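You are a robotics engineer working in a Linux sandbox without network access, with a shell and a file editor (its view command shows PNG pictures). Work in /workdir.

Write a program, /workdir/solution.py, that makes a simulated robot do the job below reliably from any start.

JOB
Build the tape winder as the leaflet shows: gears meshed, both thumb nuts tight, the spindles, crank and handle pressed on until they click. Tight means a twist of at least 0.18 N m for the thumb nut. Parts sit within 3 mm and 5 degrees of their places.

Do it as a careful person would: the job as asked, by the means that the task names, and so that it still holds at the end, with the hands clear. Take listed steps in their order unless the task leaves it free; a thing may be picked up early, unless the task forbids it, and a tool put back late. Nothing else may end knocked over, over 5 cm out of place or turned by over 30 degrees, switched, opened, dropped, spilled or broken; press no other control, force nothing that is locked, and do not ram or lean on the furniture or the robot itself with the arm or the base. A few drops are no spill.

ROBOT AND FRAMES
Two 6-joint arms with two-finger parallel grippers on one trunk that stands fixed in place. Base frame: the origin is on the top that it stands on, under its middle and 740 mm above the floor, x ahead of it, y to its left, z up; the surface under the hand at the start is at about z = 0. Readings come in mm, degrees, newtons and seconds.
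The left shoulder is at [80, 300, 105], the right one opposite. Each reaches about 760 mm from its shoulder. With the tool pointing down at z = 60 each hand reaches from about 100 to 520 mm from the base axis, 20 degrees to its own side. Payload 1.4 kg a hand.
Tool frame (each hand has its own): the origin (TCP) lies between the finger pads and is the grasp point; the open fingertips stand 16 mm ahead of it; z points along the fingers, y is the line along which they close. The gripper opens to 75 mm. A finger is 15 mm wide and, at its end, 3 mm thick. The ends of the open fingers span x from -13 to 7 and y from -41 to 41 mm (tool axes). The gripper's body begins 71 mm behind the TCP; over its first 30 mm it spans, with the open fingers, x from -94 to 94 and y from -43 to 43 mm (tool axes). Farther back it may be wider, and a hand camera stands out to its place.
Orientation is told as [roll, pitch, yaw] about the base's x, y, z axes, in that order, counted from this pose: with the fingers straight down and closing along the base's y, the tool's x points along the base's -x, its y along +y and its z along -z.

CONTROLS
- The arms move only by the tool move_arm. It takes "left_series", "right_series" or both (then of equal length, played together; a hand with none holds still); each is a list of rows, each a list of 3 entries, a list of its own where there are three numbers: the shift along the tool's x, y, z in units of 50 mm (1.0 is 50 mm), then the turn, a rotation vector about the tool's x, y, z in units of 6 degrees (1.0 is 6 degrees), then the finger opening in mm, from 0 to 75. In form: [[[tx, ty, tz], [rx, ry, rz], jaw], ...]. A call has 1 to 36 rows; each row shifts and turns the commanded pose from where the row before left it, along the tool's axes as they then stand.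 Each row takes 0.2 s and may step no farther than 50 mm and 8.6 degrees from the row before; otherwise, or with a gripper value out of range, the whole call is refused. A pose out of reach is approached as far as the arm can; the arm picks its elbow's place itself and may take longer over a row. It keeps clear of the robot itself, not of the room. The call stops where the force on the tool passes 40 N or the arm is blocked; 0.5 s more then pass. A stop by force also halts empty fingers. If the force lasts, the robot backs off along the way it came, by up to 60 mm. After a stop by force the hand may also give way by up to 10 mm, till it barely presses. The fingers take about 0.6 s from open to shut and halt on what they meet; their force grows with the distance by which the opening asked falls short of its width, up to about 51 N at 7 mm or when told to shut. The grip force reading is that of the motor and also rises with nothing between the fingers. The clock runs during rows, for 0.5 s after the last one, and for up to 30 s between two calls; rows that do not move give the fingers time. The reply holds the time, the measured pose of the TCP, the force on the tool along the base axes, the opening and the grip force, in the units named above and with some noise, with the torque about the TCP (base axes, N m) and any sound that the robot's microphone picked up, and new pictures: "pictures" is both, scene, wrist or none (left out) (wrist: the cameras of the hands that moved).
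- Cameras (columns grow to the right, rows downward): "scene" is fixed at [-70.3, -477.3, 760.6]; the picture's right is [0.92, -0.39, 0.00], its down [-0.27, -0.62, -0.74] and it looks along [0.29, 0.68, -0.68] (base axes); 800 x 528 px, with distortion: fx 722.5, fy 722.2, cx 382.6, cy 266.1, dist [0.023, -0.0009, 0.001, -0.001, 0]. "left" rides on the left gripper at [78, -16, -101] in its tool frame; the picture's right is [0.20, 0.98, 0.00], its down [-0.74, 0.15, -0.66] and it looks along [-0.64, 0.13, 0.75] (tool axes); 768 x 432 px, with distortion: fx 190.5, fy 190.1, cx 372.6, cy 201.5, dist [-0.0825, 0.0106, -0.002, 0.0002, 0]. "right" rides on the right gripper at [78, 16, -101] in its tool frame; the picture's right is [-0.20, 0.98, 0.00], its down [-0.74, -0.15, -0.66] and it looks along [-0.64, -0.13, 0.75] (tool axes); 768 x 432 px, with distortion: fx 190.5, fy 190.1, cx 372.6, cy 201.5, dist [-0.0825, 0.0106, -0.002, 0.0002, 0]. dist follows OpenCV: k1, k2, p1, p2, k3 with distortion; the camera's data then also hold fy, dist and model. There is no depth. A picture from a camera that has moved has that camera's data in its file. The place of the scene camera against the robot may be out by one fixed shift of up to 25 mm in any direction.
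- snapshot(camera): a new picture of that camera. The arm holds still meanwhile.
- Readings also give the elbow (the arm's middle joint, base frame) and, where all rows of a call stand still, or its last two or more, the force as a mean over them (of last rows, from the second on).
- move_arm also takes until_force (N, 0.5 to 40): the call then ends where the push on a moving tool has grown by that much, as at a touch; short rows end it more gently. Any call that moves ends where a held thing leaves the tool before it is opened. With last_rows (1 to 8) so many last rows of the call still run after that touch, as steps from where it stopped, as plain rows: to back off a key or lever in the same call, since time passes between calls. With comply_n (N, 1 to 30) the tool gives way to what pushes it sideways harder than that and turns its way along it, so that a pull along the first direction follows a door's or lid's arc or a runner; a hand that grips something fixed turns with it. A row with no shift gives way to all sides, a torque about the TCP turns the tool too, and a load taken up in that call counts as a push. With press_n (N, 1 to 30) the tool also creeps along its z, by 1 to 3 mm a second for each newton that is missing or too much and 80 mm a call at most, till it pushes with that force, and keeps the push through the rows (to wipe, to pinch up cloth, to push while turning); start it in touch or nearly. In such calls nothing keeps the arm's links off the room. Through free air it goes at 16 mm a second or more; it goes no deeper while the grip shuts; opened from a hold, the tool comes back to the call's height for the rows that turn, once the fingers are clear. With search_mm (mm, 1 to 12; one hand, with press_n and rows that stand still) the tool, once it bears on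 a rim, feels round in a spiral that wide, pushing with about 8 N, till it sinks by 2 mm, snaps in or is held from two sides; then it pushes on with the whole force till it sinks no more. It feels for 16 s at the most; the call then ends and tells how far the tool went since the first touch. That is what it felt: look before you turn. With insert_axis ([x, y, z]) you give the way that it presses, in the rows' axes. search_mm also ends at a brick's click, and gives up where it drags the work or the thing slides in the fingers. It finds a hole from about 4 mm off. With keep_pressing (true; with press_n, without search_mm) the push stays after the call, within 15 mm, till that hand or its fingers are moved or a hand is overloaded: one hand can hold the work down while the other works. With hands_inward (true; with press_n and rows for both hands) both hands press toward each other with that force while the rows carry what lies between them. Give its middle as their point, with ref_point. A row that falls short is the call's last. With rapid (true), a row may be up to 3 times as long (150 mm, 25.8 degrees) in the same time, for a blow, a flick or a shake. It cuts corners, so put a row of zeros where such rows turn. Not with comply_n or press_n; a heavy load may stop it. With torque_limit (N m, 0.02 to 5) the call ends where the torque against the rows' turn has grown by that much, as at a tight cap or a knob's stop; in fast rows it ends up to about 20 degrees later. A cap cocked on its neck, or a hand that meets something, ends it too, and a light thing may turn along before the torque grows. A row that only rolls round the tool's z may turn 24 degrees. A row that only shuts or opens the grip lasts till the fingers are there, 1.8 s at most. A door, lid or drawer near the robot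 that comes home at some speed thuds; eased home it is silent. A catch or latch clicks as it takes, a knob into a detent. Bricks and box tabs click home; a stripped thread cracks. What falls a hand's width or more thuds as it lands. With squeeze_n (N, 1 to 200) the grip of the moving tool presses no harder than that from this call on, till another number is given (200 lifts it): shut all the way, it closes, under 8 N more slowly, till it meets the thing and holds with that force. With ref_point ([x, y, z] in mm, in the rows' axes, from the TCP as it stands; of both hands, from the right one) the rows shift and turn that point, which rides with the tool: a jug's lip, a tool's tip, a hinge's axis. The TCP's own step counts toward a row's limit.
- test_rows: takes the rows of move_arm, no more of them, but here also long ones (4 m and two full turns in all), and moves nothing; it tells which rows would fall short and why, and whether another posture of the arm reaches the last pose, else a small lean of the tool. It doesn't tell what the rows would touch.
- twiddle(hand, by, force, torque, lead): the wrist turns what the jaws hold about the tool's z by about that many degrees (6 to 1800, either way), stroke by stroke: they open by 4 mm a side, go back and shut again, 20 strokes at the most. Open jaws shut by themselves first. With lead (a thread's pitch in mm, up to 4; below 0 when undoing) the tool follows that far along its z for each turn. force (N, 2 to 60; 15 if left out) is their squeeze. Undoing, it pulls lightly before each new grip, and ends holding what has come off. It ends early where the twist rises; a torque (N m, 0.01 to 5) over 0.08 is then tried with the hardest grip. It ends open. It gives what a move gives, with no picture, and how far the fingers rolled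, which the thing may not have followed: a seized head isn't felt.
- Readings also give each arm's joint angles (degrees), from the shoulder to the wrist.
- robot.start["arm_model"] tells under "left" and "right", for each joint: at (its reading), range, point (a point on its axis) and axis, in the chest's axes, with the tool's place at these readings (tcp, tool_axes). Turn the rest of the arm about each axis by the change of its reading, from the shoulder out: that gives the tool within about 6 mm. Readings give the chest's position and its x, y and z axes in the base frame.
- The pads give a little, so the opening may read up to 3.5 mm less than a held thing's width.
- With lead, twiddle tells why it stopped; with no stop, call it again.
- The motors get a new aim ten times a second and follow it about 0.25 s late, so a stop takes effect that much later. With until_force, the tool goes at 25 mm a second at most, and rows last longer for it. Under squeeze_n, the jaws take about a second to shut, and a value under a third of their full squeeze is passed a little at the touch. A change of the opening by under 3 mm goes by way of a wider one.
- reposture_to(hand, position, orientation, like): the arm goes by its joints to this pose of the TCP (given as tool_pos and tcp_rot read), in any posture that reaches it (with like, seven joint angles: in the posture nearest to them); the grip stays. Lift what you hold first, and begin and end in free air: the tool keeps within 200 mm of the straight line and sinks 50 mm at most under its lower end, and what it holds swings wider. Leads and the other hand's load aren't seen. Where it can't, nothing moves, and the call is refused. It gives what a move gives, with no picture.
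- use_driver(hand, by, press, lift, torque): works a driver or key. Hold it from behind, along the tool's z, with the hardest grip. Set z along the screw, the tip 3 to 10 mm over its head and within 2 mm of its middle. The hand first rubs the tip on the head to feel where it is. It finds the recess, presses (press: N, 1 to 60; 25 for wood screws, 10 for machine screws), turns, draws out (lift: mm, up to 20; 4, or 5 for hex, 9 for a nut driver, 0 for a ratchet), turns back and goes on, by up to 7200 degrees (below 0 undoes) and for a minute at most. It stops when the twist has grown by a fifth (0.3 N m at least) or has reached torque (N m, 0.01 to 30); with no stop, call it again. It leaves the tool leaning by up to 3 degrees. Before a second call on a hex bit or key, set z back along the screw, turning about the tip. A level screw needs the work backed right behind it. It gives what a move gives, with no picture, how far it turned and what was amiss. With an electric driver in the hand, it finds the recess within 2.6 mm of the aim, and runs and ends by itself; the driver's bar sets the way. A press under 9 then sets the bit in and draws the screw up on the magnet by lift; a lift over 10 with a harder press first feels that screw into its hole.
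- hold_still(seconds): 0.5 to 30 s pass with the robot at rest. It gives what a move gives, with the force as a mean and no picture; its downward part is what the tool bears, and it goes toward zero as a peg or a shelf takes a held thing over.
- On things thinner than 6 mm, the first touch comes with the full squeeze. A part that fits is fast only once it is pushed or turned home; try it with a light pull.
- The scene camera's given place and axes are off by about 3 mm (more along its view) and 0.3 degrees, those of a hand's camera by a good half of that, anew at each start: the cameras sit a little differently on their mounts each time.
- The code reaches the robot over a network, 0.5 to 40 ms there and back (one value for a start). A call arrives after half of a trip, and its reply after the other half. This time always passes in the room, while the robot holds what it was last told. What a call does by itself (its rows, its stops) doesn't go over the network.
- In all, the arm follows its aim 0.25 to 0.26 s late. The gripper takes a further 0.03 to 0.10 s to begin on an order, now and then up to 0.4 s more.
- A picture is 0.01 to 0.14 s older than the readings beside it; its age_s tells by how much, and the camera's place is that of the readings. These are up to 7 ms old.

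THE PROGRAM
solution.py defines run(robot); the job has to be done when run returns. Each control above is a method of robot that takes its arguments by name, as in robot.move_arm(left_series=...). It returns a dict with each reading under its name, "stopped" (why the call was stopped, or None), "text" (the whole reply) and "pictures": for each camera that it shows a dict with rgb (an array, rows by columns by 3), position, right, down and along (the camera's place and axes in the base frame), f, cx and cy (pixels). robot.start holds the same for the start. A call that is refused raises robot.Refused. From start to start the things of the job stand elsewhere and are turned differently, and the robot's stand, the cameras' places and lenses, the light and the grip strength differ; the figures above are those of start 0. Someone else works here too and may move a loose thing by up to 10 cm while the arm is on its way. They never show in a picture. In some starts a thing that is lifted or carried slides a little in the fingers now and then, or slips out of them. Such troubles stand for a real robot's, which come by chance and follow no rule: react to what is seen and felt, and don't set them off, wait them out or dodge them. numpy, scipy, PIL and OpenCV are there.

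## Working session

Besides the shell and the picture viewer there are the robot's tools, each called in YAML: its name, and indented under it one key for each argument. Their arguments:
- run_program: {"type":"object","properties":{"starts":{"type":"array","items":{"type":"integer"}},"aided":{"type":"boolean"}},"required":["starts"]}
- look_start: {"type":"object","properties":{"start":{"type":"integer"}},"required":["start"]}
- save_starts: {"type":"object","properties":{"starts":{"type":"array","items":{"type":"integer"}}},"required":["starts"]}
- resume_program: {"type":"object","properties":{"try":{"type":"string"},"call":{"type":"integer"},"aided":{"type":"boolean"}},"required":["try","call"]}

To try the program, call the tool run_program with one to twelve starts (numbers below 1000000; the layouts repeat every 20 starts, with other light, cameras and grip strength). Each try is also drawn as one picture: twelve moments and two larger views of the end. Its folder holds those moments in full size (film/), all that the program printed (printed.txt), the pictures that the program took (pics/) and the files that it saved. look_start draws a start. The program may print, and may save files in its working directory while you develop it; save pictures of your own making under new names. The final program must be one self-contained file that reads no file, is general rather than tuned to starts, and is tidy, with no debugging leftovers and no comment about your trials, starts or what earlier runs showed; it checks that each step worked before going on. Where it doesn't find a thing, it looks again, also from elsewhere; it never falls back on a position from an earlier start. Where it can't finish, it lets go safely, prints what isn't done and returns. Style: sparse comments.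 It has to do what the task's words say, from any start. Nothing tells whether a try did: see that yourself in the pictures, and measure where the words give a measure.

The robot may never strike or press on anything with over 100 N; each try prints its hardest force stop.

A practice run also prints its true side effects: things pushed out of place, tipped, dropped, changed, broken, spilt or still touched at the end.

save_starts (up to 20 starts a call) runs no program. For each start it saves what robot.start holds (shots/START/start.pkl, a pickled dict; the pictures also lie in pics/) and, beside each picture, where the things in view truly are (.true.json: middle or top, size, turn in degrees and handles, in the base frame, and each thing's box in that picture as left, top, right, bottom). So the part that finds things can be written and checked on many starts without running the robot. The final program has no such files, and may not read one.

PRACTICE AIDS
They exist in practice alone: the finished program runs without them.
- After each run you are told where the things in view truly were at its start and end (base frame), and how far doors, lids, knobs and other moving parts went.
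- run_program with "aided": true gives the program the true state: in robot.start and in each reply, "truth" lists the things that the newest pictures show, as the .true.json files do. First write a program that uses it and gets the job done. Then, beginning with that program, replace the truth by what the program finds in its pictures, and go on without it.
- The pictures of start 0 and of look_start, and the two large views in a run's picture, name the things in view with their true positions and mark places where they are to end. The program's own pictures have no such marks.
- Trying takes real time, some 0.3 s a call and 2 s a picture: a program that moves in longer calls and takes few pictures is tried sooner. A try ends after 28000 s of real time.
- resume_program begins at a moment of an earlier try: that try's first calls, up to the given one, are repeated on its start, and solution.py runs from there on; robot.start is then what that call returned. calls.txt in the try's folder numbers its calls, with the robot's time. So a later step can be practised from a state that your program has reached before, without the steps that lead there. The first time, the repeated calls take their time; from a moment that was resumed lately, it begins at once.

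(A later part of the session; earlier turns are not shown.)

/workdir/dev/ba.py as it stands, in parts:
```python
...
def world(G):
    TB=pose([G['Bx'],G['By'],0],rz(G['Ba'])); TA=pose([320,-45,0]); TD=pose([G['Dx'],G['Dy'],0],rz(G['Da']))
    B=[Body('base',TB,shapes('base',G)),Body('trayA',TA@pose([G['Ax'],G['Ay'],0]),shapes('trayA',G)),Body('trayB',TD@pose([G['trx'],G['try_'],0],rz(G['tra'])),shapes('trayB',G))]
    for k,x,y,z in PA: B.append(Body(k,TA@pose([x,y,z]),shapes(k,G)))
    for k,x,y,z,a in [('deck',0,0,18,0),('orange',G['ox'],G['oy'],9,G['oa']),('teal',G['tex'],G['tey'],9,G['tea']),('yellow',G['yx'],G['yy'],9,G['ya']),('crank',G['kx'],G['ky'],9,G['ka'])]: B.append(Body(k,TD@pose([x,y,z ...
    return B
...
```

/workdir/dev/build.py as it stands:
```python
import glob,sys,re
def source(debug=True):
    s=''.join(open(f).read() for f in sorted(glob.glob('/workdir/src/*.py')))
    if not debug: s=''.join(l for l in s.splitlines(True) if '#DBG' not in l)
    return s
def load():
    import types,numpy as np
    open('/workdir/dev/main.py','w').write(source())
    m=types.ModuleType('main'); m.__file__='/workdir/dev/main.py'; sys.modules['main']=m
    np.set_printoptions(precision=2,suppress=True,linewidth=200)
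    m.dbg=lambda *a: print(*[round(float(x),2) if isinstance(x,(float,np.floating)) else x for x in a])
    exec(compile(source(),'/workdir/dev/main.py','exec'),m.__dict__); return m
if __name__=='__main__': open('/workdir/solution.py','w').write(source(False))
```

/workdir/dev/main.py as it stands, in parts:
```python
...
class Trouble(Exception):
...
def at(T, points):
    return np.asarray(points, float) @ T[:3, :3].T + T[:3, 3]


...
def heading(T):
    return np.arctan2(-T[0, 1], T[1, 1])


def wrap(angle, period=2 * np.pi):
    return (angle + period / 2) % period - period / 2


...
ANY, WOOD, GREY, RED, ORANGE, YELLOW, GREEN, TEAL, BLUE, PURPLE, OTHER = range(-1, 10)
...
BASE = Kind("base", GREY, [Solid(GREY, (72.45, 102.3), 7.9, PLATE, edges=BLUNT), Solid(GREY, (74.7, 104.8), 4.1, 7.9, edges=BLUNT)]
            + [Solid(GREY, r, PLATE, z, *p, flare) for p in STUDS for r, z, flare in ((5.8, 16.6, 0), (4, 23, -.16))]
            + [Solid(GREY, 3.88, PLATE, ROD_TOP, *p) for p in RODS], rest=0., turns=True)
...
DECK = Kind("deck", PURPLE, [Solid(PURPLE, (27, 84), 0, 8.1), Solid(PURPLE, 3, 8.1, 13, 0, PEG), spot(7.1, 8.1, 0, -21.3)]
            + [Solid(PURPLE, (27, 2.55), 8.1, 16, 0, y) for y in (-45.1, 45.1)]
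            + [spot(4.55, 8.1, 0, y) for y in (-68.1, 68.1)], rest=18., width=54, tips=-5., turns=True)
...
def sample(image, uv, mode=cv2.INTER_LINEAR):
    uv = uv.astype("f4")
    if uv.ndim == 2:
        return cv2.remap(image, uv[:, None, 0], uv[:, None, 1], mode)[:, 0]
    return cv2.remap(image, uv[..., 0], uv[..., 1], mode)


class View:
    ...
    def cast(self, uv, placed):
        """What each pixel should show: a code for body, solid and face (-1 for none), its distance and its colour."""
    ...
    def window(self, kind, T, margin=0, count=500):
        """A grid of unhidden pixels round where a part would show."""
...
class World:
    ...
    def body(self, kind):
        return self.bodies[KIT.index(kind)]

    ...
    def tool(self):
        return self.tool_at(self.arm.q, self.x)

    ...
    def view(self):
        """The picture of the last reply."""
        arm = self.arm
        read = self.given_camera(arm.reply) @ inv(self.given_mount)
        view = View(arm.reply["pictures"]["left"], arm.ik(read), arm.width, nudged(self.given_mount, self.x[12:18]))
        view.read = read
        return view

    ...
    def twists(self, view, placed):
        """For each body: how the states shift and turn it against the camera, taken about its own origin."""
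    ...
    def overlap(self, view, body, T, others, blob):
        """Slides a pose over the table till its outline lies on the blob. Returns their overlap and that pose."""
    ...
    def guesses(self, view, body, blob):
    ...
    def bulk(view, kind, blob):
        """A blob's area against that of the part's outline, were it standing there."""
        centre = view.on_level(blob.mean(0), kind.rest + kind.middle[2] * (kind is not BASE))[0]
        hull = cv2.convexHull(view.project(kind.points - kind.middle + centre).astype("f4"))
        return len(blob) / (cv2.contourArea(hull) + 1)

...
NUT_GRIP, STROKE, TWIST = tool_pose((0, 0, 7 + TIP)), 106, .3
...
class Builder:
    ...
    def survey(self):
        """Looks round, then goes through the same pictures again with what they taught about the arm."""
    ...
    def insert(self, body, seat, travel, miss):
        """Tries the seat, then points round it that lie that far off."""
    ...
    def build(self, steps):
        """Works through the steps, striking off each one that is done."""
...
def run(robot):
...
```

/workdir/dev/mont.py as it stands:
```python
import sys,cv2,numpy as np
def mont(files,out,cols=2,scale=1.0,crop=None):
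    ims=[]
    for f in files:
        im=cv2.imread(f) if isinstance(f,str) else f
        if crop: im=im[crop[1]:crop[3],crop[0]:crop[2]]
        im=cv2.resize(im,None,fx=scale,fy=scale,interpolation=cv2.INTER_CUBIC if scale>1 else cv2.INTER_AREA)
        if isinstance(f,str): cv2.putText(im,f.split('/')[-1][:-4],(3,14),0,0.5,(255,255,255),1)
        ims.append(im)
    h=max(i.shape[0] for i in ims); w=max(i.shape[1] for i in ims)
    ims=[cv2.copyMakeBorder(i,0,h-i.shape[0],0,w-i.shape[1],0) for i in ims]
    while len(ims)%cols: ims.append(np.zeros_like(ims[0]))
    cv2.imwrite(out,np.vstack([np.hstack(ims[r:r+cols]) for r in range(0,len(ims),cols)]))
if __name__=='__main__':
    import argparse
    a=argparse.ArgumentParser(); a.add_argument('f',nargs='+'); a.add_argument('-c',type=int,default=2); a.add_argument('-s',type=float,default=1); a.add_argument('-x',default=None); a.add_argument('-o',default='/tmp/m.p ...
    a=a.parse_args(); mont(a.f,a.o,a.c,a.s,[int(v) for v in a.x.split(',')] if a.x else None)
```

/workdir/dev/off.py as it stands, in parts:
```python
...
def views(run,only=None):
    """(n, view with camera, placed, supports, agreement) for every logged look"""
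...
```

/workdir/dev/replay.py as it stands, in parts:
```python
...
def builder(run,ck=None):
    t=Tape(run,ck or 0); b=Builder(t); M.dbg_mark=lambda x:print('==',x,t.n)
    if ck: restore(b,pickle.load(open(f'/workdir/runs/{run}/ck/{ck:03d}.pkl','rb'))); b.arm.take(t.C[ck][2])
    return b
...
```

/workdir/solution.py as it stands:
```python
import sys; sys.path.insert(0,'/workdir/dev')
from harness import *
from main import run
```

View /tmp/m.png

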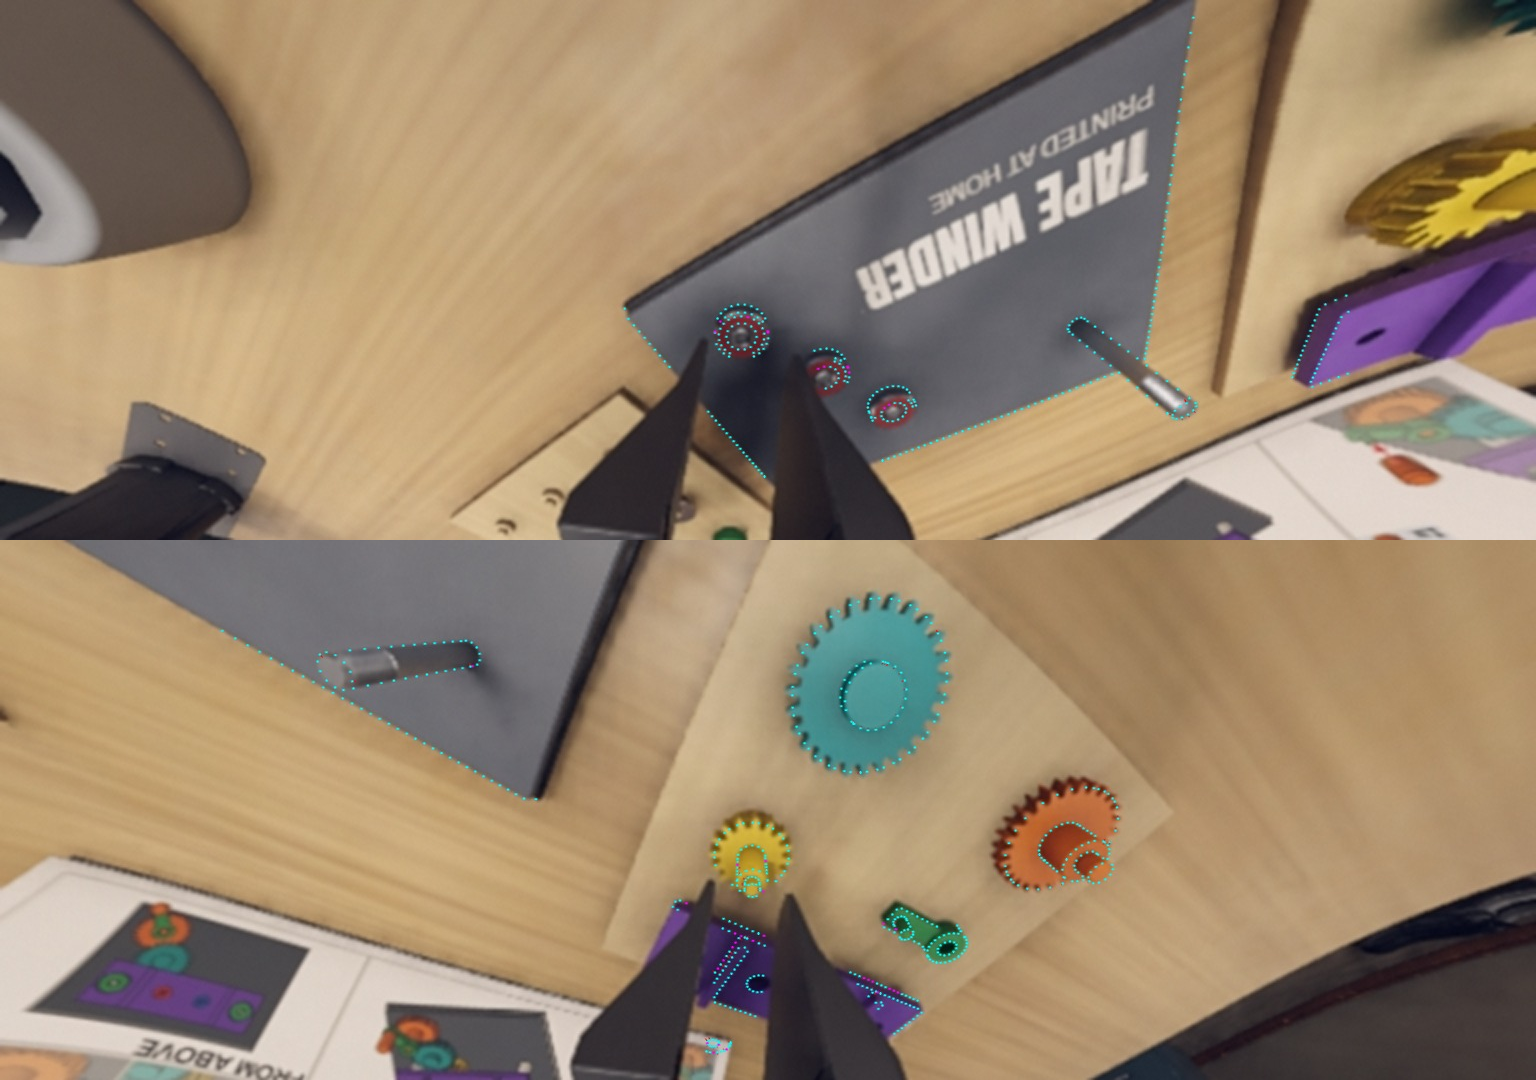

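```bash
cd /workdir; sed -n 42,235p src/c_view.py; cat dev/off.py
```

```text
class View:
    """A wrist picture; `T` is the camera's present best pose."""

    def __init__(self, picture, q, width, mount):
        self.rgb, self.q, self.width = picture["rgb"], q, width
        self.K = np.array([[picture["f"], 0, picture["cx"]], [0, picture["fy"], picture["cy"]], [0, 0, 1]])
        self.dist = np.array(picture["dist"], float)
        self.light = cv2.GaussianBlur(self.rgb.astype("f4") ** 2 / 255, (0, 0), .6)
        self.labels = colour_map(self.rgb)
        self.T = mount
        free = np.zeros(self.labels.shape, "u1")
        free[1:262, 1:-1] = 1
        for side in (-1, 1):
            for piece in FINGER_BULK:
                corners = self.project((piece + [0, width / 2, 0]) * [1, side, 1])
                cv2.fillConvexPoly(free, cv2.convexHull(np.round(corners).astype("i4")), 0)
        self.free = cv2.distanceTransform(free, cv2.DIST_L2, 3)

    @property
    def eye(self):
        return self.T[:3, 3]

    def project(self, points):
        Q = (points - self.eye) @ self.T[:3, :3]
        x, y = (Q[:, :2] / np.maximum(Q[:, 2:], 1e-3)).T
        r = np.minimum(x * x + y * y, 9)
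        k1, k2, p1, p2, k3 = self.dist
        g = 1 + r * (k1 + r * (k2 + r * k3))
        uv = np.c_[x * g + 2 * p1 * x * y + p2 * (r + 2 * x * x), y * g + p1 * (r + 2 * y * y) + 2 * p2 * x * y]
        return np.clip(uv * self.K.diagonal()[:2] + self.K[:2, 2], -5000, 5000)

    def rays(self, uv):
        xy = cv2.undistortPointsIter(np.asarray(uv, float).reshape(-1, 1, 2), self.K, self.dist, None, None, (1, 14, 0))
        d = np.c_[xy[:, 0], np.ones(len(xy))] @ self.T[:3, :3].T
        return d / norm(d, axis=1)[:, None]

    def on_level(self, uv, z):
        d = self.rays(uv)
        return self.eye + d * ((z - self.eye[2]) / np.minimum(d[:, 2:], -.05))

    def cast(self, uv, placed):
        """What each pixel should show: a code for body, solid and face (-1 for none), its distance and its colour."""
        rays = self.rays(uv)
        code, depth, colour = np.full(len(rays), -1), np.full(len(rays), 1e4), np.full(len(rays), WOOD)
        for body, T in placed.items():
            to = at(T, body.kind.middle) - self.eye
            near = np.flatnonzero(to @ to - (rays @ to) ** 2 < body.kind.radius ** 2)
            if not len(near):
                continue
            eye, local = at(inv(T), self.eye), rays[near] @ T[:3, :3] + 1e-12
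            for i, solid in enumerate(body.kind.solids):
                distance, end = solid.hit(eye, local)
                first = distance < depth[near]
                k = near[first]
                code[k], depth[k], colour[k] = body.index * 64 + i * 2 + end[first], distance[first], solid.colour
        return code, depth, colour

    def across(self, points, tangents):
        """Pixels of edge points, their normals in the picture, and which of them can be measured at all."""
        uv = self.project(points)
        t = self.project(points + tangents * .05) - uv
        length = norm(t, axis=1)
        Q = (points - self.eye) @ self.T[:3, :3]
        usable = (Q[:, 2] > 20) & (norm(Q[:, :2], axis=1) < 1.9 * Q[:, 2]) & (length > .01)
        return uv, t[:, ::-1] * [-1, 1] / (length[:, None] + 1e-12), usable

    def colour_step(self, uv, normal, colour, reach, masked=True):
        """Offset along each normal to where the colour ends."""
        s = np.arange(-reach - 3, reach + 3.01)
        line = uv[:, None] + s[:, None] * normal[:, None]
        inside = np.where(alike(sample(self.labels, line, cv2.INTER_NEAREST), colour[:, None]), 1., -1.)
        if masked:
            inside *= sample(self.free, line) > 1
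        total = np.cumsum(np.c_[np.zeros(len(uv)), inside], 1)
        score, s = (2 * total[:, 3:-3] - total[:, :-6] - total[:, 6:]) / 6, s[2:-3] + .5
        best = (score - .3 * np.abs(s) / reach).argmax(1)
        return s[best], (score[np.arange(len(uv)), best] > .6) * 1.

    def light_step(self, uv, normal, reach, masked=True):
        """Offset along each normal to the nearest clear edge, and a weight for it."""
        s = np.arange(-reach - 1, reach + 1.01, .25)
        line = uv[:, None] + s[:, None] * normal[:, None]
        along = normal[:, None, ::-1] * [-.6, .6]
        profile = sum(sample(self.light, line + k * along) for k in (-1, 0, 1)) / 3
        slope = norm(profile[:, 4:] - profile[:, :-4], axis=2) / np.sqrt((profile.mean((1, 2)) + 4) / 64)[:, None]
        s = s[3:-3]
        a, b, c = slope[:, :-2], slope[:, 1:-1], slope[:, 2:]
        peaks = np.where((b >= a) & (b > c), b, 0)
        if masked:
            peaks *= sample(self.free, line[:, 3:-3]) > 2.5
        best = np.arange(len(uv)), (peaks * np.exp(-.5 * (s / (reach + .5)) ** 2)).argmax(1)
        a, b, c, strength = a[best], b[best], c[best], peaks[best]
        offset = s[best[1]] + .25 * np.clip(.5 * (a - c) / np.minimum(a - 2 * b + c, -1e-6), -.5, .5)
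        return offset, np.minimum(strength / 15, 1) * (strength > 3)

    def edges(self, body, placed, use, reach):
        """The body's clean visible edges: points in its own frame, where the picture has them, normals, weights."""
        T = placed[body]
        parts = [s.outline(at(inv(T), self.eye)) for s in body.kind.solids]
        rows, solid = np.vstack(parts), np.repeat(np.arange(len(parts)), [len(p) for p in parts])
        points, uses = at(T, rows[:, :3]), rows[:, 6].astype(int)
        uv, normal, keep = self.across(points, rows[:, 3:6] @ T[:3, :3].T)
        keep &= (uses & use > 0) & (sample(self.free, uv) > 3.5)
        if use != COARSE and body.kind is not BASE:
            keep &= (points[:, 2] > 10.5) | (rows[:, 2] > .1)
        if not keep.any():
            return None
        rows, solid, points, uses, uv, normal = (a[keep] for a in (rows, solid, points, uses, uv, normal))
        probes = uv[:, None] + np.array([-1.6, -.25, .25, 1.6])[:, None] * normal[:, None]
        code, depth, colour = (a.reshape(-1, 4) for a in self.cast(probes.reshape(-1, 2), placed))
        gap = depth[:, 1:3] - norm(points - self.eye, axis=1)[:, None]
        own = (code[:, 1:3] // 2 == (body.index * 32 + solid)[:, None]).any(1)
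        keep = own & (gap.max(1) > -1.2) & (gap.min(1) > -6) & (code[:, 0] == code[:, 1]) & (code[:, 2] == code[:, 3])
        keep &= (code[:, 1] != code[:, 2]) | (uses == TEETH)
        keep &= (uses < SOFT) | (code[:, 0] // 64 != code[:, 3] // 64)
        left, right = np.maximum(colour[:, 0], WOOD), np.maximum(colour[:, 3], WOOD)
        if use == COARSE:
            keep &= ~alike(left, right)
            normal = normal * np.where(left > right, 1, -1)[:, None]
        if not keep.any():
            return None
        uv, normal = uv[keep], normal[keep]
        if use == COARSE:
            offset, weight = self.colour_step(uv, normal, np.maximum(left, right)[keep], reach)
        else:
            offset, weight = self.light_step(uv, normal, reach)
        return rows[keep, :3], uv + offset[:, None] * normal, normal, weight

    def finger_edges(self, tool, use, reach):
        """The same for the wide open fingers, where they show against wood."""
        found = []
        for side in (-1, 1):
            line = (FINGER_LINE + [0, 37.5, 0]) * [1, side, 1]
            local, tangents = np.hstack([[a + (b - a) * t, (b - a) / norm(b - a)] for i in (0, 1, 3, 4, 5)
                                         for a, b in [line[i:i + 2]] for t in np.linspace(.2, .8, int(norm(b - a) / 3))]
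                                        ).reshape(2, -1, 3)
            uv, normal, _ = self.across(at(tool, local), tangents @ tool[:3, :3].T)
            normal *= side
            if use == COARSE:
                offset, weight = self.colour_step(uv, normal, np.full(len(uv), GREY), 6, False)
            else:
                offset, weight = self.light_step(uv, normal, reach, False)
            uv = uv + offset[:, None] * normal
            found.append((local, uv, normal, weight * (sample(self.labels, uv + 3 * normal, cv2.INTER_NEAREST) == WOOD)))
        return tuple(np.concatenate(a) for a in zip(*found))

    def window(self, kind, T, margin=0, count=500):
        """A grid of unhidden pixels round where a part would show."""
        uv = self.project(at(T, kind.points))
        lo, hi = np.maximum(uv.min(0) - margin, 0), np.minimum(uv.max(0) + margin, [767, 262])
        if (hi <= lo).any() or (at(T, kind.middle) - self.eye) @ self.T[:3, 2] < 10:
            return np.zeros((0, 2))
        step = max(1., np.sqrt(np.prod(hi - lo) / count))
        grid = np.mgrid[lo[0]:hi[0]:step, lo[1]:hi[1]:step].reshape(2, -1).T
        return grid[sample(self.free, grid) > 2]

    def support(self, body, placed):
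        """The share of the body's visible pixels that have its colour, or None if too little of it is in sight."""
        grid = self.window(body.kind, placed[body])
        if len(grid) < 20:
            return None
        code, _, colour = self.cast(grid, placed)
        own = (code // 64 == body.index) & (colour == body.kind.colour)
        if own.sum() < 20:
            return None
        return np.mean(alike(sample(self.labels, grid[own], cv2.INTER_NEAREST), body.kind.colour))

    def reversed_deck(self, T):
        """Whether the deck's hole shows where this pose has its peg."""
        a, contrasts = np.arange(16) * np.pi / 8, []
        for y in (-PEG, PEG):
            inner, outer = (self.project(at(T, np.c_[r * np.cos(a), y + r * np.sin(a), 0 * a + 8.1])) for r in (4.5, 11))
            if sample(self.free, outer).min() < 1:
                return False
            contrasts.append(np.median(norm(np.log((sample(self.rgb, inner) + 12.) / (sample(self.rgb, outer) + 12.)), axis=1)))
        return contrasts[1] > max(.55, 2 * contrasts[0])

    def tooth_turn(self, body, placed):
        """The turn that brings a gear's model teeth onto those in the picture, or None if they don't show."""
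        T, teeth = placed[body], body.kind.teeth
        a = np.arange(teeth * 10) * 2 * np.pi / (teeth * 10)
        rim, disc = (at(T, np.c_[r * np.cos(a), r * np.sin(a), 0 * a + body.kind.solids[0].z1])
                     for r in (teeth, teeth - 4.5))
        uv = self.project(rim)
        fine = norm(np.roll(uv, 10, 0) - uv, axis=1) > 4
        clear = fine & (self.cast(uv, placed)[0] == body.index * 64 + 1) & (sample(self.free, uv) > 3)
        if clear.sum() < 50:
            return None
        gap = norm(np.sqrt(sample(self.light, uv)) - np.sqrt(sample(self.light, self.project(disc))), axis=1)
        gap = (gap - sum(np.roll(gap, k) for k in range(-5, 5)) / 10)[clear]
        wave = -(gap * np.exp(1j * teeth * a[clear])).sum()
        return np.angle(wave) / teeth if abs(wave) > .4 * np.abs(gap).sum() else None
import sys; sys.path.insert(0,'/workdir/dev')
from harness import *
import harness
from mont import mont
class Fake:
    def __init__(s,start): s.start=start; s.Refused=Exception
def at_ck(run,ck,n=None,C={}):
    if run not in C: C[run]=calls(run)
    st=pickle.load(open(f'/workdir/runs/{run}/ck/{ck:03d}.pkl','rb'))
    b=M.Builder(Fake(st['start'])); restore(b,st)
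    v=None
    if n: b.arm.take(C[run][n][2]); v=b.world.view(); v.placed=b.world.arrange(v)
    return b,v
M.dbg_view=lambda *a:None
def views(run,only=None):
    """(n, view with camera, placed, supports, agreement) for every logged look"""
    C=calls(run); f=open(f'/workdir/runs/{run}/views.pkl','rb'); B=[M.Body(k,i) for i,k in enumerate(M.KIT+[None])]
    while True:
        try: n,T,q,width,pl,su,ag=pickle.load(f)
        except EOFError: return
        if only and n not in only: continue
        r=C[n][2]; p=r['pictures']['left']
        turn=M.Rotation.from_euler('xyz',r['left_tcp_rot'],degrees=True).as_matrix()
        mount=M.inv(M.pose(r['left_tool_pos'],turn@M.DOWN))@M.World.given_camera(r)
        v=M.View(p,q,width,mount); v.T=T; v.n=n; v.run=run
        yield v,{B[i]:X for i,X in pl.items()},{B[i]:x for i,x in su.items()},{B[i]:x for i,x in ag.items()}
```

```bash
cd /workdir; cat > /tmp/t.py <<'E'
import sys; sys.path.insert(0,'/workdir/dev')
from off import *
from main import *
import glob,collections
from multiprocessing import Pool
def share(v,o,pl):
    grid=v.window(o.kind,pl[o],6)
    if len(grid)<20: return None
    ground=grid[v.cast(grid,pl)[0]<0]
    if len(ground)<5: return None
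    return np.mean(sample(v.labels,ground,cv2.INTER_NEAREST)==WOOD)
def one(run):
    out=[]
    for v,pl,su,ag in views(run,range(1,60)):
        for o in pl:
            if (su.get(o) or 0)>.6 and ag.get(o,0)>.2 and pl[o][2,3]<20 and (o.kind is BASE or abs(pl[o][1,3]-pl[[b for b in pl if b.kind is BASE][0]][1,3])>110):
                s=share(v,o,pl)
                if s is not None: out.append((run,v.n,o.kind.name,s,pl[o][:2,3].round()))
    return out
runs=[r.split('/')[-1] for r in sorted(glob.glob('runs/02[348]_*'))]+['026_start75']
with Pool(6) as p: R=sum(p.map(one,runs),[])
for k in sorted({r[2] for r in R}):
    s=np.array([r[3] for r in R if r[2]==k]); s6=np.array([r[3] for r in R if r[2]==k and r[1]<=6]); print(k,len(s),np.percentile(s,[0,1,5,25,50]).round(2),np.percentile(s6,[0,1,5,25,50]).round(2))
print([r for r in R if r[0]=='026_start75' and r[2]=='washer' and r[1]>=43])
print([r[:4] for r in R if r[3]<.3][:30])
E
python3 /tmp/t.py; nproc
```

```text
base 899 [0.23 0.26 0.45 0.89 0.95] [0.23 0.24 0.31 0.62 0.92]
bearing 636 [0.   0.46 0.75 0.86 0.97] [0.   0.38 0.57 0.84 0.98]
crank 273 [0.12 0.49 0.66 0.94 0.96] [0.12 0.25 0.62 0.9  0.96]
crank gear 259 [0.03 0.15 0.24 0.83 0.97] [0.03 0.13 0.2  0.3  0.97]
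deck 559 [0.   0.   0.09 0.83 0.91] [0.   0.   0.01 0.53 0.89]
double gear 332 [0.   0.   0.   0.74 0.87] [0.   0.   0.   0.37 0.8 ]
drive spindle 499 [0.   0.25 0.5  0.93 0.96] [0.   0.   0.71 0.95 0.96]
handle 278 [0.   0.   0.12 0.98 0.98] [0.   0.   0.06 0.97 0.98]
idler spindle 242 [0.11 0.8  0.85 0.89 0.9 ] [0.11 0.85 0.88 0.89 0.9 ]
pillar 825 [0.   0.   0.01 0.93 0.99] [0.   0.   0.   0.76 0.99]
spindle gear 382 [0.   0.   0.01 0.9  0.97] [0.   0.   0.01 0.72 0.96]
thumb nut 1089 [0.   0.   0.04 0.94 0.96] [0.   0.   0.   0.87 0.95]
washer 1250 [0.   0.   0.28 0.93 0.97] [0.   0.   0.   0.76 0.96]
[('026_start75', 49, 'washer', np.float64(0.9925373134328358), array([288., -44.])), ('026_start75', 55, 'washer', np.float64(0.9924433249370277), array([288., -44.])), ('026_start75', 56, 'washer', np.float64(0.6275510204081632), array([473., 428.]))]
[('023_start60', 6, 'base', np.float64(0.23232323232323232)), ('023_start60', 6, 'deck', np.float64(0.1452513966480447)), ('023_start60', 6, 'thumb nut', np.float64(0.22727272727272727)), ('023_start60', 6, 'pillar', np.float64(0.013513513513513514)), ('023_start60', 6, 'pillar', np.float64(0.0051813471502590676)), ('023_start60', 6, 'handle', np.float64(0.21926910299003322)), ('023_start60', 6, 'thumb nut', np.float64(0.002617801047120419)), ('023_start60', 6, 'thumb nut', np.float64(0.11550151975683891)), ('023_start60', 6, 'washer', np.float64(0.0)), ('023_start60', 6, 'washer', np.float64(0.2735632183908046)), ('023_start60', 6, 'pillar', np.float64(0.0)), ('023_start60', 6, 'deck', np.float64(0.01744186046511628)), ('023_start60', 6, 'spindle gear', np.float64(0.0)), ('023_start60', 6, 'double gear', np.float64(0.0)), ('023_start60', 6, 'double gear', np.float64(0.0)), ('023_start61', 6, 'deck', np.float64(0.0)), ('023_start61',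 6, 'crank gear', np.float64(0.2262295081967213)), ('023_start61', 6, 'washer', np.float64(0.2396694214876033)), ('023_start61', 6, 'pillar', np.float64(0.008595988538681949)), ('023_start61', 6, 'thumb nut', np.float64(0.0)), ('023_start61', 6, 'thumb nut', np.float64(0.0)), ('023_start61', 6, 'washer', np.float64(0.0)), ('023_start61', 6, 'pillar', np.float64(0.033766233766233764)), ('023_start61', 6, 'drive spindle', np.float64(0.0)), ('023_start61', 6, 'deck', np.float64(0.043478260869565216)), ('023_start61', 6, 'spindle gear', np.float64(0.14244186046511628)), ('023_start61', 6, 'double gear', np.float64(0.041237113402061855)), ('023_start62', 6, 'base', np.float64(0.2937853107344633)), ('023_start62', 6, 'crank gear', np.float64(0.2360248447204969)), ('023_start62', 6, 'pillar', np.float64(0.0))]
2
```

```bash
cd /workdir; sed -i 's/views(run,range(1,60))/views(run,[n for n in range(1,60) if n!=6])/; s/Pool(6)/Pool(2)/; s/\[:30\]/[:12]/' /tmp/t.py; cat >> /tmp/t.py <<'E'
for v,pl,su,ag in views('026_start75',range(43,200)):
    for o in pl:
        if o.kind is WASHER and pl[o][0,3]>440 and su.get(o) is not None: print(v.n,su[o],ag.get(o),share(v,o,pl),len(v.window(o.kind,pl[o])),pl[o][:3,3])
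E
python3 /tmp/t.py | cut -c1-900
```

```text
base 668 [0.68 0.75 0.82 0.93 0.96] [0.7  0.75 0.81 0.91 0.96]
bearing 406 [0.28 0.73 0.8  0.94 0.98] [0.93 0.93 0.95 0.98 0.99]
crank 174 [0.81 0.88 0.92 0.95 0.96] [0.94 0.95 0.95 0.96 0.96]
crank gear 193 [0.81 0.85 0.89 0.95 0.98] [0.96 0.97 0.97 0.98 0.98]
deck 391 [0.69 0.72 0.79 0.89 0.92] [0.74 0.79 0.82 0.9  0.93]
double gear 239 [0.67 0.7  0.78 0.84 0.89] [0.68 0.69 0.77 0.85 0.89]
drive spindle 361 [0.32 0.37 0.5  0.91 0.96] [0.93 0.93 0.94 0.95 0.96]
handle 146 [0.95 0.97 0.97 0.98 0.99] [0.97 0.97 0.98 0.98 0.99]
idler spindle 150 [0.76 0.8  0.84 0.88 0.9 ] [0.87 0.87 0.88 0.89 0.89]
pillar 528 [0.69 0.81 0.87 0.98 0.99] [0.97 0.98 0.98 0.99 0.99]
spindle gear 219 [0.88 0.89 0.91 0.96 0.98] [0.91 0.91 0.95 0.97 0.99]
thumb nut 760 [0.85 0.92 0.93 0.95 0.96] [0.85 0.89 0.92 0.94 0.95]
washer 921 [0.3  0.35 0.62 0.95 0.97] [0.89 0.93 0.94 0.96 0.97]
[('026_start75', 49, 'washer', np.float64(0.9925373134328358), array([288., -44.])), ('026_start75', 55, 'washer', np.float64(0.9924433249370277), array([288., -44.])), ('026_start75', 56, 'washer', np.float64(0.6275510204081632), array([473., 428.]))]
[('023_start67', 22, 'bearing', np.float64(0.2765957446808511)), ('028_start92', 13, 'washer', np.float64(0.29591836734693877))]
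43 0.6902654867256637 0.37250653 0.8483606557377049 184 [460.72 422.45  20.87]
49 0.6538461538461539 0.18264294 0.7305825242718447 308 [471.32 427.01  13.11]
55 0.6527777777777778 0.144589 0.7440758293838863 266 [471.64 427.35  12.74]
56 0.8294930875576036 0.2689147 0.6275510204081632 391 [472.73 427.73  12.3 ]
60 0.932 0.2937835 0.5482093663911846 468 [473.16 427.87  12.18]
62 0.8425925925925926 None 0.4065934065934066 532 [473.16 427.91  12.17]
66 0.803347280334728 0.3366552 0.5830903790087464 527 [473.22 428.01  12.16]
114 0.6964285714285714 0.27730706 0.7920489296636085 104 [473.63 426.31  12.31]
120 0.7241379310344828 None 0.883495145631068 52 [473.69 426.35  12.28]
```

```bash
cd /workdir; cat dev/replay.py | head -30; grep -n -B3 "^gone" runs/028_start{86,89,90}/log.txt | grep -v "align\|at grip" | cut -c14-150 | head -40
```

```text
"""Feeds a recorded run to the present code, keeping in step at pictures and presses."""
import sys; sys.path.insert(0,'/workdir/dev')
from off import *
from main import *
class End(BaseException): pass
class Tape:
    Refused=RuntimeError
    def __init__(s,run,n=0): s.C=calls(run); s.start=pickle.load(open(f'/workdir/runs/{run}/start.pkl','rb')); s.n=n; s.last=s.start
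    def move_arm(s,**kw):
        typ=lambda k:'pic' if k.get('pictures')=='wrist' else 'press' if 'until_force' in k else ''
        n=s.n+1
        if typ(kw)=='pic':
            while n in s.C and typ(s.C[n][1])!='pic': n+=1
        elif typ(kw)=='press':
            while n in s.C and typ(s.C[n][1])=='': n+=1
        if n not in s.C: raise End
        if typ(s.C[n][1])==typ(kw): s.n=n; s.last=s.C[n][2]
        return s.last
def builder(run,ck=None):
    t=Tape(run,ck or 0); b=Builder(t); M.dbg_mark=lambda x:print('==',x,t.n)
    if ck: restore(b,pickle.load(open(f'/workdir/runs/{run}/ck/{ck:03d}.pkl','rb'))); b.arm.take(t.C[ck][2])
    return b
if __name__=='__main__':
    b=builder(sys.argv[1]); steps=eval(sys.argv[2]) if len(sys.argv)>2 else range(17)
    try:
        b.survey()
        for i in steps: b.mount(*STEPS[i])
    except End: pass
    w=b.world; print('cal',w.x[:6]/DEG,w.x[6],w.x[7:12]/DEG,'base',w.base.T[:3,3],heading(w.base.T)/DEG)
t86/log.txt-20-   pic3 nu [-0.51 -0.54 -0.08] 
t86/log.txt-21-   pic4 nu [ 0.06 -0.39 -0.18] 
t86/log.txt-22-   pic5 nu [ 0.32 -0.33 -0.25] 
t86/log.txt:23:gone bearing 8 0.0

t86/log.txt-30-   pic6 nu [-0.45 -0.62  0.01] 
t86/log.txt-31-   pic6 nu [-0.11 -0.27  0.01] 
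t86/log.txt-32-   pic6 nu [ 0.05 -0.07 -0.01] 
t86/log.txt:33:gone bearing 8 0.0

t89/log.txt-19-   pic2 nu [0.06 0.46 0.11] 
t89/log.txt-20-   pic3 nu [-0.38 -0.33 -0.19] 
t89/log.txt-21-   pic4 nu [-0.03 -0.34 -0.12] 
t89/log.txt:22:gone spindle gear 2 0.0
t89/log.txt-23-found spindle gear 0.95 [285.05 466.16  13.05] 10.36 [np.float64(0.68)]
t89/log.txt-24-   pic5 nu [ 0.21 -0.28 -0.01] 
t89/log.txt-25-   pic6 nu [-0.52  0.51  0.43] 
t89/log.txt:26:gone spindle gear 2 0.0

t89/log.txt-29-   pic6 nu [-0.03  0.07  0.01] 
t89/log.txt-30-   pic6 nu [-0.44 -0.45  0.09] 
t89/log.txt-31-   pic6 nu [-0.06 -0.25  0.14] 
t89/log.txt:32:gone spindle gear 2 0.0

t90/log.txt-18-   pic1 nu [ 0.02 -0.03  0.03] 
t90/log.txt-19-found bearing 0.63 [ 226.33 -110.81   15.  ] 0.0 [np.float64(0.38)]
t90/log.txt-20-   pic2 nu [0.01 0.1  0.15] 
t90/log.txt:21:gone pillar 13 0.17

t90/log.txt-26-   pic6 nu [-1.01  0.49  0.53] 
t90/log.txt-27-   pic6 nu [-0.38  0.18  0.19] 
t90/log.txt-28-   pic6 nu [-0.05  0.03  0.05] beari8:1.0/0.2
t90/log.txt:29:gone pillar 13 0.17

t90/log.txt-105-  left at [-0.06 -0.09 -0.11 -0.21 -0.06  0.05] 1.0 0.56
t90/log.txt-106-== placed bearing call 46 t=140.6 real=222
t90/log.txt-107-grip spindle gear 0.09 23.13 0.0 [-23.14   4.08 118.13  57.79  90.    -0.  ]
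t90/log.txt:108:gone double gear 4 0.0
```

```bash
cd /workdir; cat > /tmp/sv.py <<'E'
import sys; sys.path.insert(0,'/workdir/dev')
from replay import *
import glob
from multiprocessing import Pool
M.dbg=lambda *a:None
def one(run):
    b=builder(run); b.survey()
    return run[-2:]+':'+','.join(o.kind.name[:4]+str(o.index) for o in b.world.bodies if o.T is None)
runs=[r.split('/')[-1] for r in sorted(glob.glob('runs/02[48]_*'))]
with Pool(2) as p: print(*p.map(one,runs))
E
time python3 /tmp/sv.py; python3 - <<'E'
import sys; sys.path.insert(0,'dev'); from ed import sub
sub('e','''                    tries = [(*self.overlap(view, body, T, placed, blob), body) for body in rivals.values()
                             if .15 < self.bulk(view, body.kind, blob) < 3 for T in self.guesses(view, body, blob)]
''','''                    tries = [(*self.overlap(view, body, T, placed, blob), body) for body in rivals.values()
                             if self.may_be(view, body.kind, blob) for T in self.guesses(view, body, blob)]
''')
sub('e','''    def bulk(view, kind, blob):
        """A blob's area against that of the part's outline, were it standing there."""
''','''    def may_be(view, kind, blob):
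        """Whether a blob has about the part's size. A small part must show whole, as a cut blob may be anything."""
''')
sub('e','''        return len(blob) / (cv2.contourArea(hull) + 1)
''','''        whole = view.free[blob[:, 1], blob[:, 0]].min() > 3.2
        return (whole or kind in (BASE, DECK)) and .15 < len(blob) / (cv2.contourArea(hull) + 1) < 3
''')
sub('f','''        place, yaw, twists = at(self.world.base.T, point), heading(self.world.tool()), [0.]
        while len(twists) < 32 and np.mean(twists[-2:]) < TWIST:
''','''        place, yaw, twists = at(self.world.base.T, point), heading(self.world.tool()), [0.]
        while len(twists) < 32 and np.mean(twists[-3:]) < TWIST:
''')
sub('f','''        if np.mean(twists[-2:]) < TWIST:
            raise Trouble("it is not tight yet")
        print(f"thumb nut: tightened with {twists[-1]:.2f} N m")
''','''        if np.mean(twists[-3:]) < TWIST:
            raise Trouble("it is not tight yet")
        print(f"thumb nut: tightened with {np.mean(twists[-2:]):.2f} N m")
''')
sub('f','106, .3\n','106, .29\n')
E
python3 /tmp/sv.py
```

```text
68: 70:idle15 71:bear8 72: 73: 74: 75: 76: 77: 78:bear8 83: 84: 85: 86:bear8 87: 88: 89:bear8 90: 91:bear8 92: 93: 94:
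Still running in the background as job /tmp/bash_jobs.1000/4d4679e8035a (pid 9462).
real	5m11.883s
user	10m3.381s
sys	0m2.091s
```

```bash
cat /tmp/bash_jobs.1000/4d4679e8035a/stdout; cd /workdir; python3 - <<'E'
import sys,re,ast,collections; sys.path.insert(0,'dev'); import build
s=build.source(False); t=ast.parse(s)
words=collections.Counter(re.findall(r'[A-Za-z_]\w*',s))
names=set()
for n in ast.walk(t):
    if isinstance(n,(ast.FunctionDef,ast.ClassDef)): names.add(n.name)
    if isinstance(n,ast.Name) and isinstance(n.ctx,ast.Store): names.add(n.id)
    if isinstance(n,ast.Attribute) and isinstance(n.ctx,ast.Store): names.add(n.attr)
print([n for n in names if words[n]<2])
for f in ast.walk(t):
    if isinstance(f,ast.FunctionDef):
        st={n.id for n in ast.walk(f) if isinstance(n,ast.Name) and isinstance(n.ctx,ast.Store)}|{a.arg for a in f.args.args}
        ld={n.id for n in ast.walk(f) if isinstance(n,ast.Name) and isinstance(n.ctx,ast.Load)}
        u=st-ld-{'_','self'}
        if u: print(f.name,u)
print(len(s.split('\n')),max(map(len,s.split('\n'))),sum(len(l)>120 for l in s.split('\n')))
print('dbg' in s)
E
```

```text
68: 70:idle15 71:bear8 72: 73: 74: 75: 76: 77: 78:bear8 83: 84: 85: 86:bear8 87: 88: 89:bear8 90: 91:bear8 92: 93: 94:
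68: 70:idle15 71:bear6,bear8 72: 73: 74: 75: 76: 77: 78:bear8 83: 84: 85: 86:bear8 87: 88: 89:bear8 90: 91:bear8 92: 93: 94:
['run']
see {'attempt'}
blobs {'count'}
discover {'score'}
press {'read', 'aim'}
choose_yaw {'cost'}
1508 148 29
False
```

```bash
cd /workdir; python3 - <<'E'
import sys; sys.path.insert(0,'dev'); from ed import sub
sub('e','''        for attempt in range(2):
            d, H, view''','''        for _ in range(2):
            d, H, view''')
sub('e','count, labels, stats, _ = cv2.connected','_, labels, stats, _ = cv2.connected')
sub('e','for score, T, body in options:','for _, T, body in options:')
sub('e','round(score, 2), body.T','round(_, 2), body.T')
sub('f','''        arm, aim, read = self.arm, self.arm.aim, self.arm.read
''','''        arm = self.arm
        aim, read = arm.aim, arm.read  #DBG
''')
sub('f','''        cost, yaw = min(options, key=lambda o: o[0] + sum(5 * max(0, 1 - abs(wrap(o[1] - old))) for old in tried))
        dbg("yaw", cost)  #DBG
''','''        _, yaw = min(options, key=lambda o: o[0] + sum(5 * max(0, 1 - abs(wrap(o[1] - old))) for old in tried))
        dbg("yaw", _)  #DBG
''')
import build
for i,l in enumerate(build.source(False).split('\n')):
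    if len(l)>120: print(i+1,len(l),l.strip())
E
```

```text
131 127 rows.append([(self.x + self.radius(z) * np.cos(a), self.y + self.radius(z) * np.sin(a), z, 0, 0, 1, self.edges)
183 131 BASE = Kind("base", GREY, [Solid(GREY, (72.45, 102.3), 7.9, PLATE, edges=BLUNT), Solid(GREY, (74.7, 104.8), 4.1, 7.9, edges=BLUNT)]
196 122 DECK = Kind("deck", PURPLE, [Solid(PURPLE, (27, 84), 0, 8.1), Solid(PURPLE, 3, 8.1, 13, 0, PEG), spot(7.1, 8.1, 0, -21.3)]
207 124 HANDLE = Kind("handle", ORANGE, [Solid(ORANGE, 8.1, 0, 22.7, flare=.07), Solid(ORANGE, 7.3, 22.7, 25.4)], width=19, tips=8.)
212 122 FINGER_LINE = np.array([(7, 17.5, -35), (7, 7, -10), (7, 3, 15.5), (7, 0, 16), (-5.5, 0, 16), (-17, 0, 2), (-25, 0, -10)])
214 123 [(7, 7, -10), (7, 0, -10), (-25, 0, -10), (7, 26, -55), (7, 26, -65), (7, 0, -65), (-45, 0, -45)]])
223 121 (ORANGE, 15, 27, .38, 135), (YELLOW, 42, 62, .48, 135), (GREEN, 100, 150, .2, 135), (TEAL, 155, 190, .18, 135),
242 136 for colour, fringe in ((RED, (ORANGE, OTHER)), (GREEN, (OTHER,)), (TEAL, (GREY, OTHER)), (BLUE, (GREY, OTHER)), (PURPLE, (OTHER,))):
402 121 found.append((local, uv, normal, weight * (sample(self.labels, uv + 3 * normal, cv2.INTER_NEAREST) == WOOD)))
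430 121 inner, outer = (self.project(at(T, np.c_[r * np.cos(a), y + r * np.sin(a), 0 * a + 8.1])) for r in (4.5, 11))
433 128 contrasts.append(np.median(norm(np.log((sample(self.rgb, inner) + 12.) / (sample(self.rgb, outer) + 12.)), axis=1)))
571 121 """Comes down on the goal with every joint turning the same way each time, so that a repeat cancels its error."""
614 141 return spread((25, 25, 8 if body.rough and body.kind is not BASE else .4), (.1, .1, 12 if body.kind.turns or body.kind.teeth else 0))
755 127 stages = [(COARSE, 1., 3.), (COARSE, .6, 2.)] * int(widest > 5) + [(COARSE, .3, 1.5), (FINE, 2., .8), (FINE, 1.2, .45)]
768 125 edges[self.fingers] = view.finger_edges(view.tool @ nudged(self.fingers.T, d[self.fingers.state]), use, span)
807 128 merits.append((agreement.get(body, 0) * (view.support(body, self.arrange(view, d)) or 0), nudged(T, d[body.state])))
820 123 code, _, colour = view.cast(grid, {**others, body: T, **{b: T @ b.T for b in self.bodies if b.parent is body}})
823 148 there = (sample(view.labels, grid, cv2.INTER_NEAREST) == body.kind.colour) & (own | (code < 0) | (~mine & (colour != body.kind.colour)))
1034 121 if norm(error[:2]) < within + .15 * attempt and abs(error[2]) < 2.5 + attempt and norm(error[3:]) < .8 * DEG:
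1043 121 """Goes the last stretch down to a grip, in small steps where the joints stick. Returns how far short it ends."""
1105 126 yaws = [heading(T) + (side + off) * DEG for side in (-90, 90) for off in ((0,) if kind is DECK else (-20, 0, 20))]
1124 121 return seat if body.kind.turns else upright(seat[:3, 3], yaw - heading(inv(body.T)) - heading(self.world.base.T))
1140 141 if body.T is None or norm((body.T - expected)[:3, 3]) > 15 or kind.turns and abs(wrap(heading(body.T) - heading(expected))) > .3:
1219 123 if not borne_out(view, body) or norm((body.T - before)[:3, 3]) > 1.5 or view.agreement[body] < .65 * self.likeness:
1221 121 poses = [nudged(before, np.r_[down * slid, 0, turn * DEG, 0]) for slid in (0, 4, 8) for turn in (0, -10, 10)]
1340 121 """Turns the hand about the nut's rod, to that many degrees from the arm's direction. Returns how far it went."""
1373 131 turned = self.swing(point, -STROKE, step=15 if fast else 7, drop=1.5, touching=True, torque_limit=.25 if fast else .12)
1406 130 self.hover(upright(place + UP * 20, self.arm.radial(pose(place)) + STROKE * DEG) @ NUT_GRIP, jaw=42, picture=True)
```

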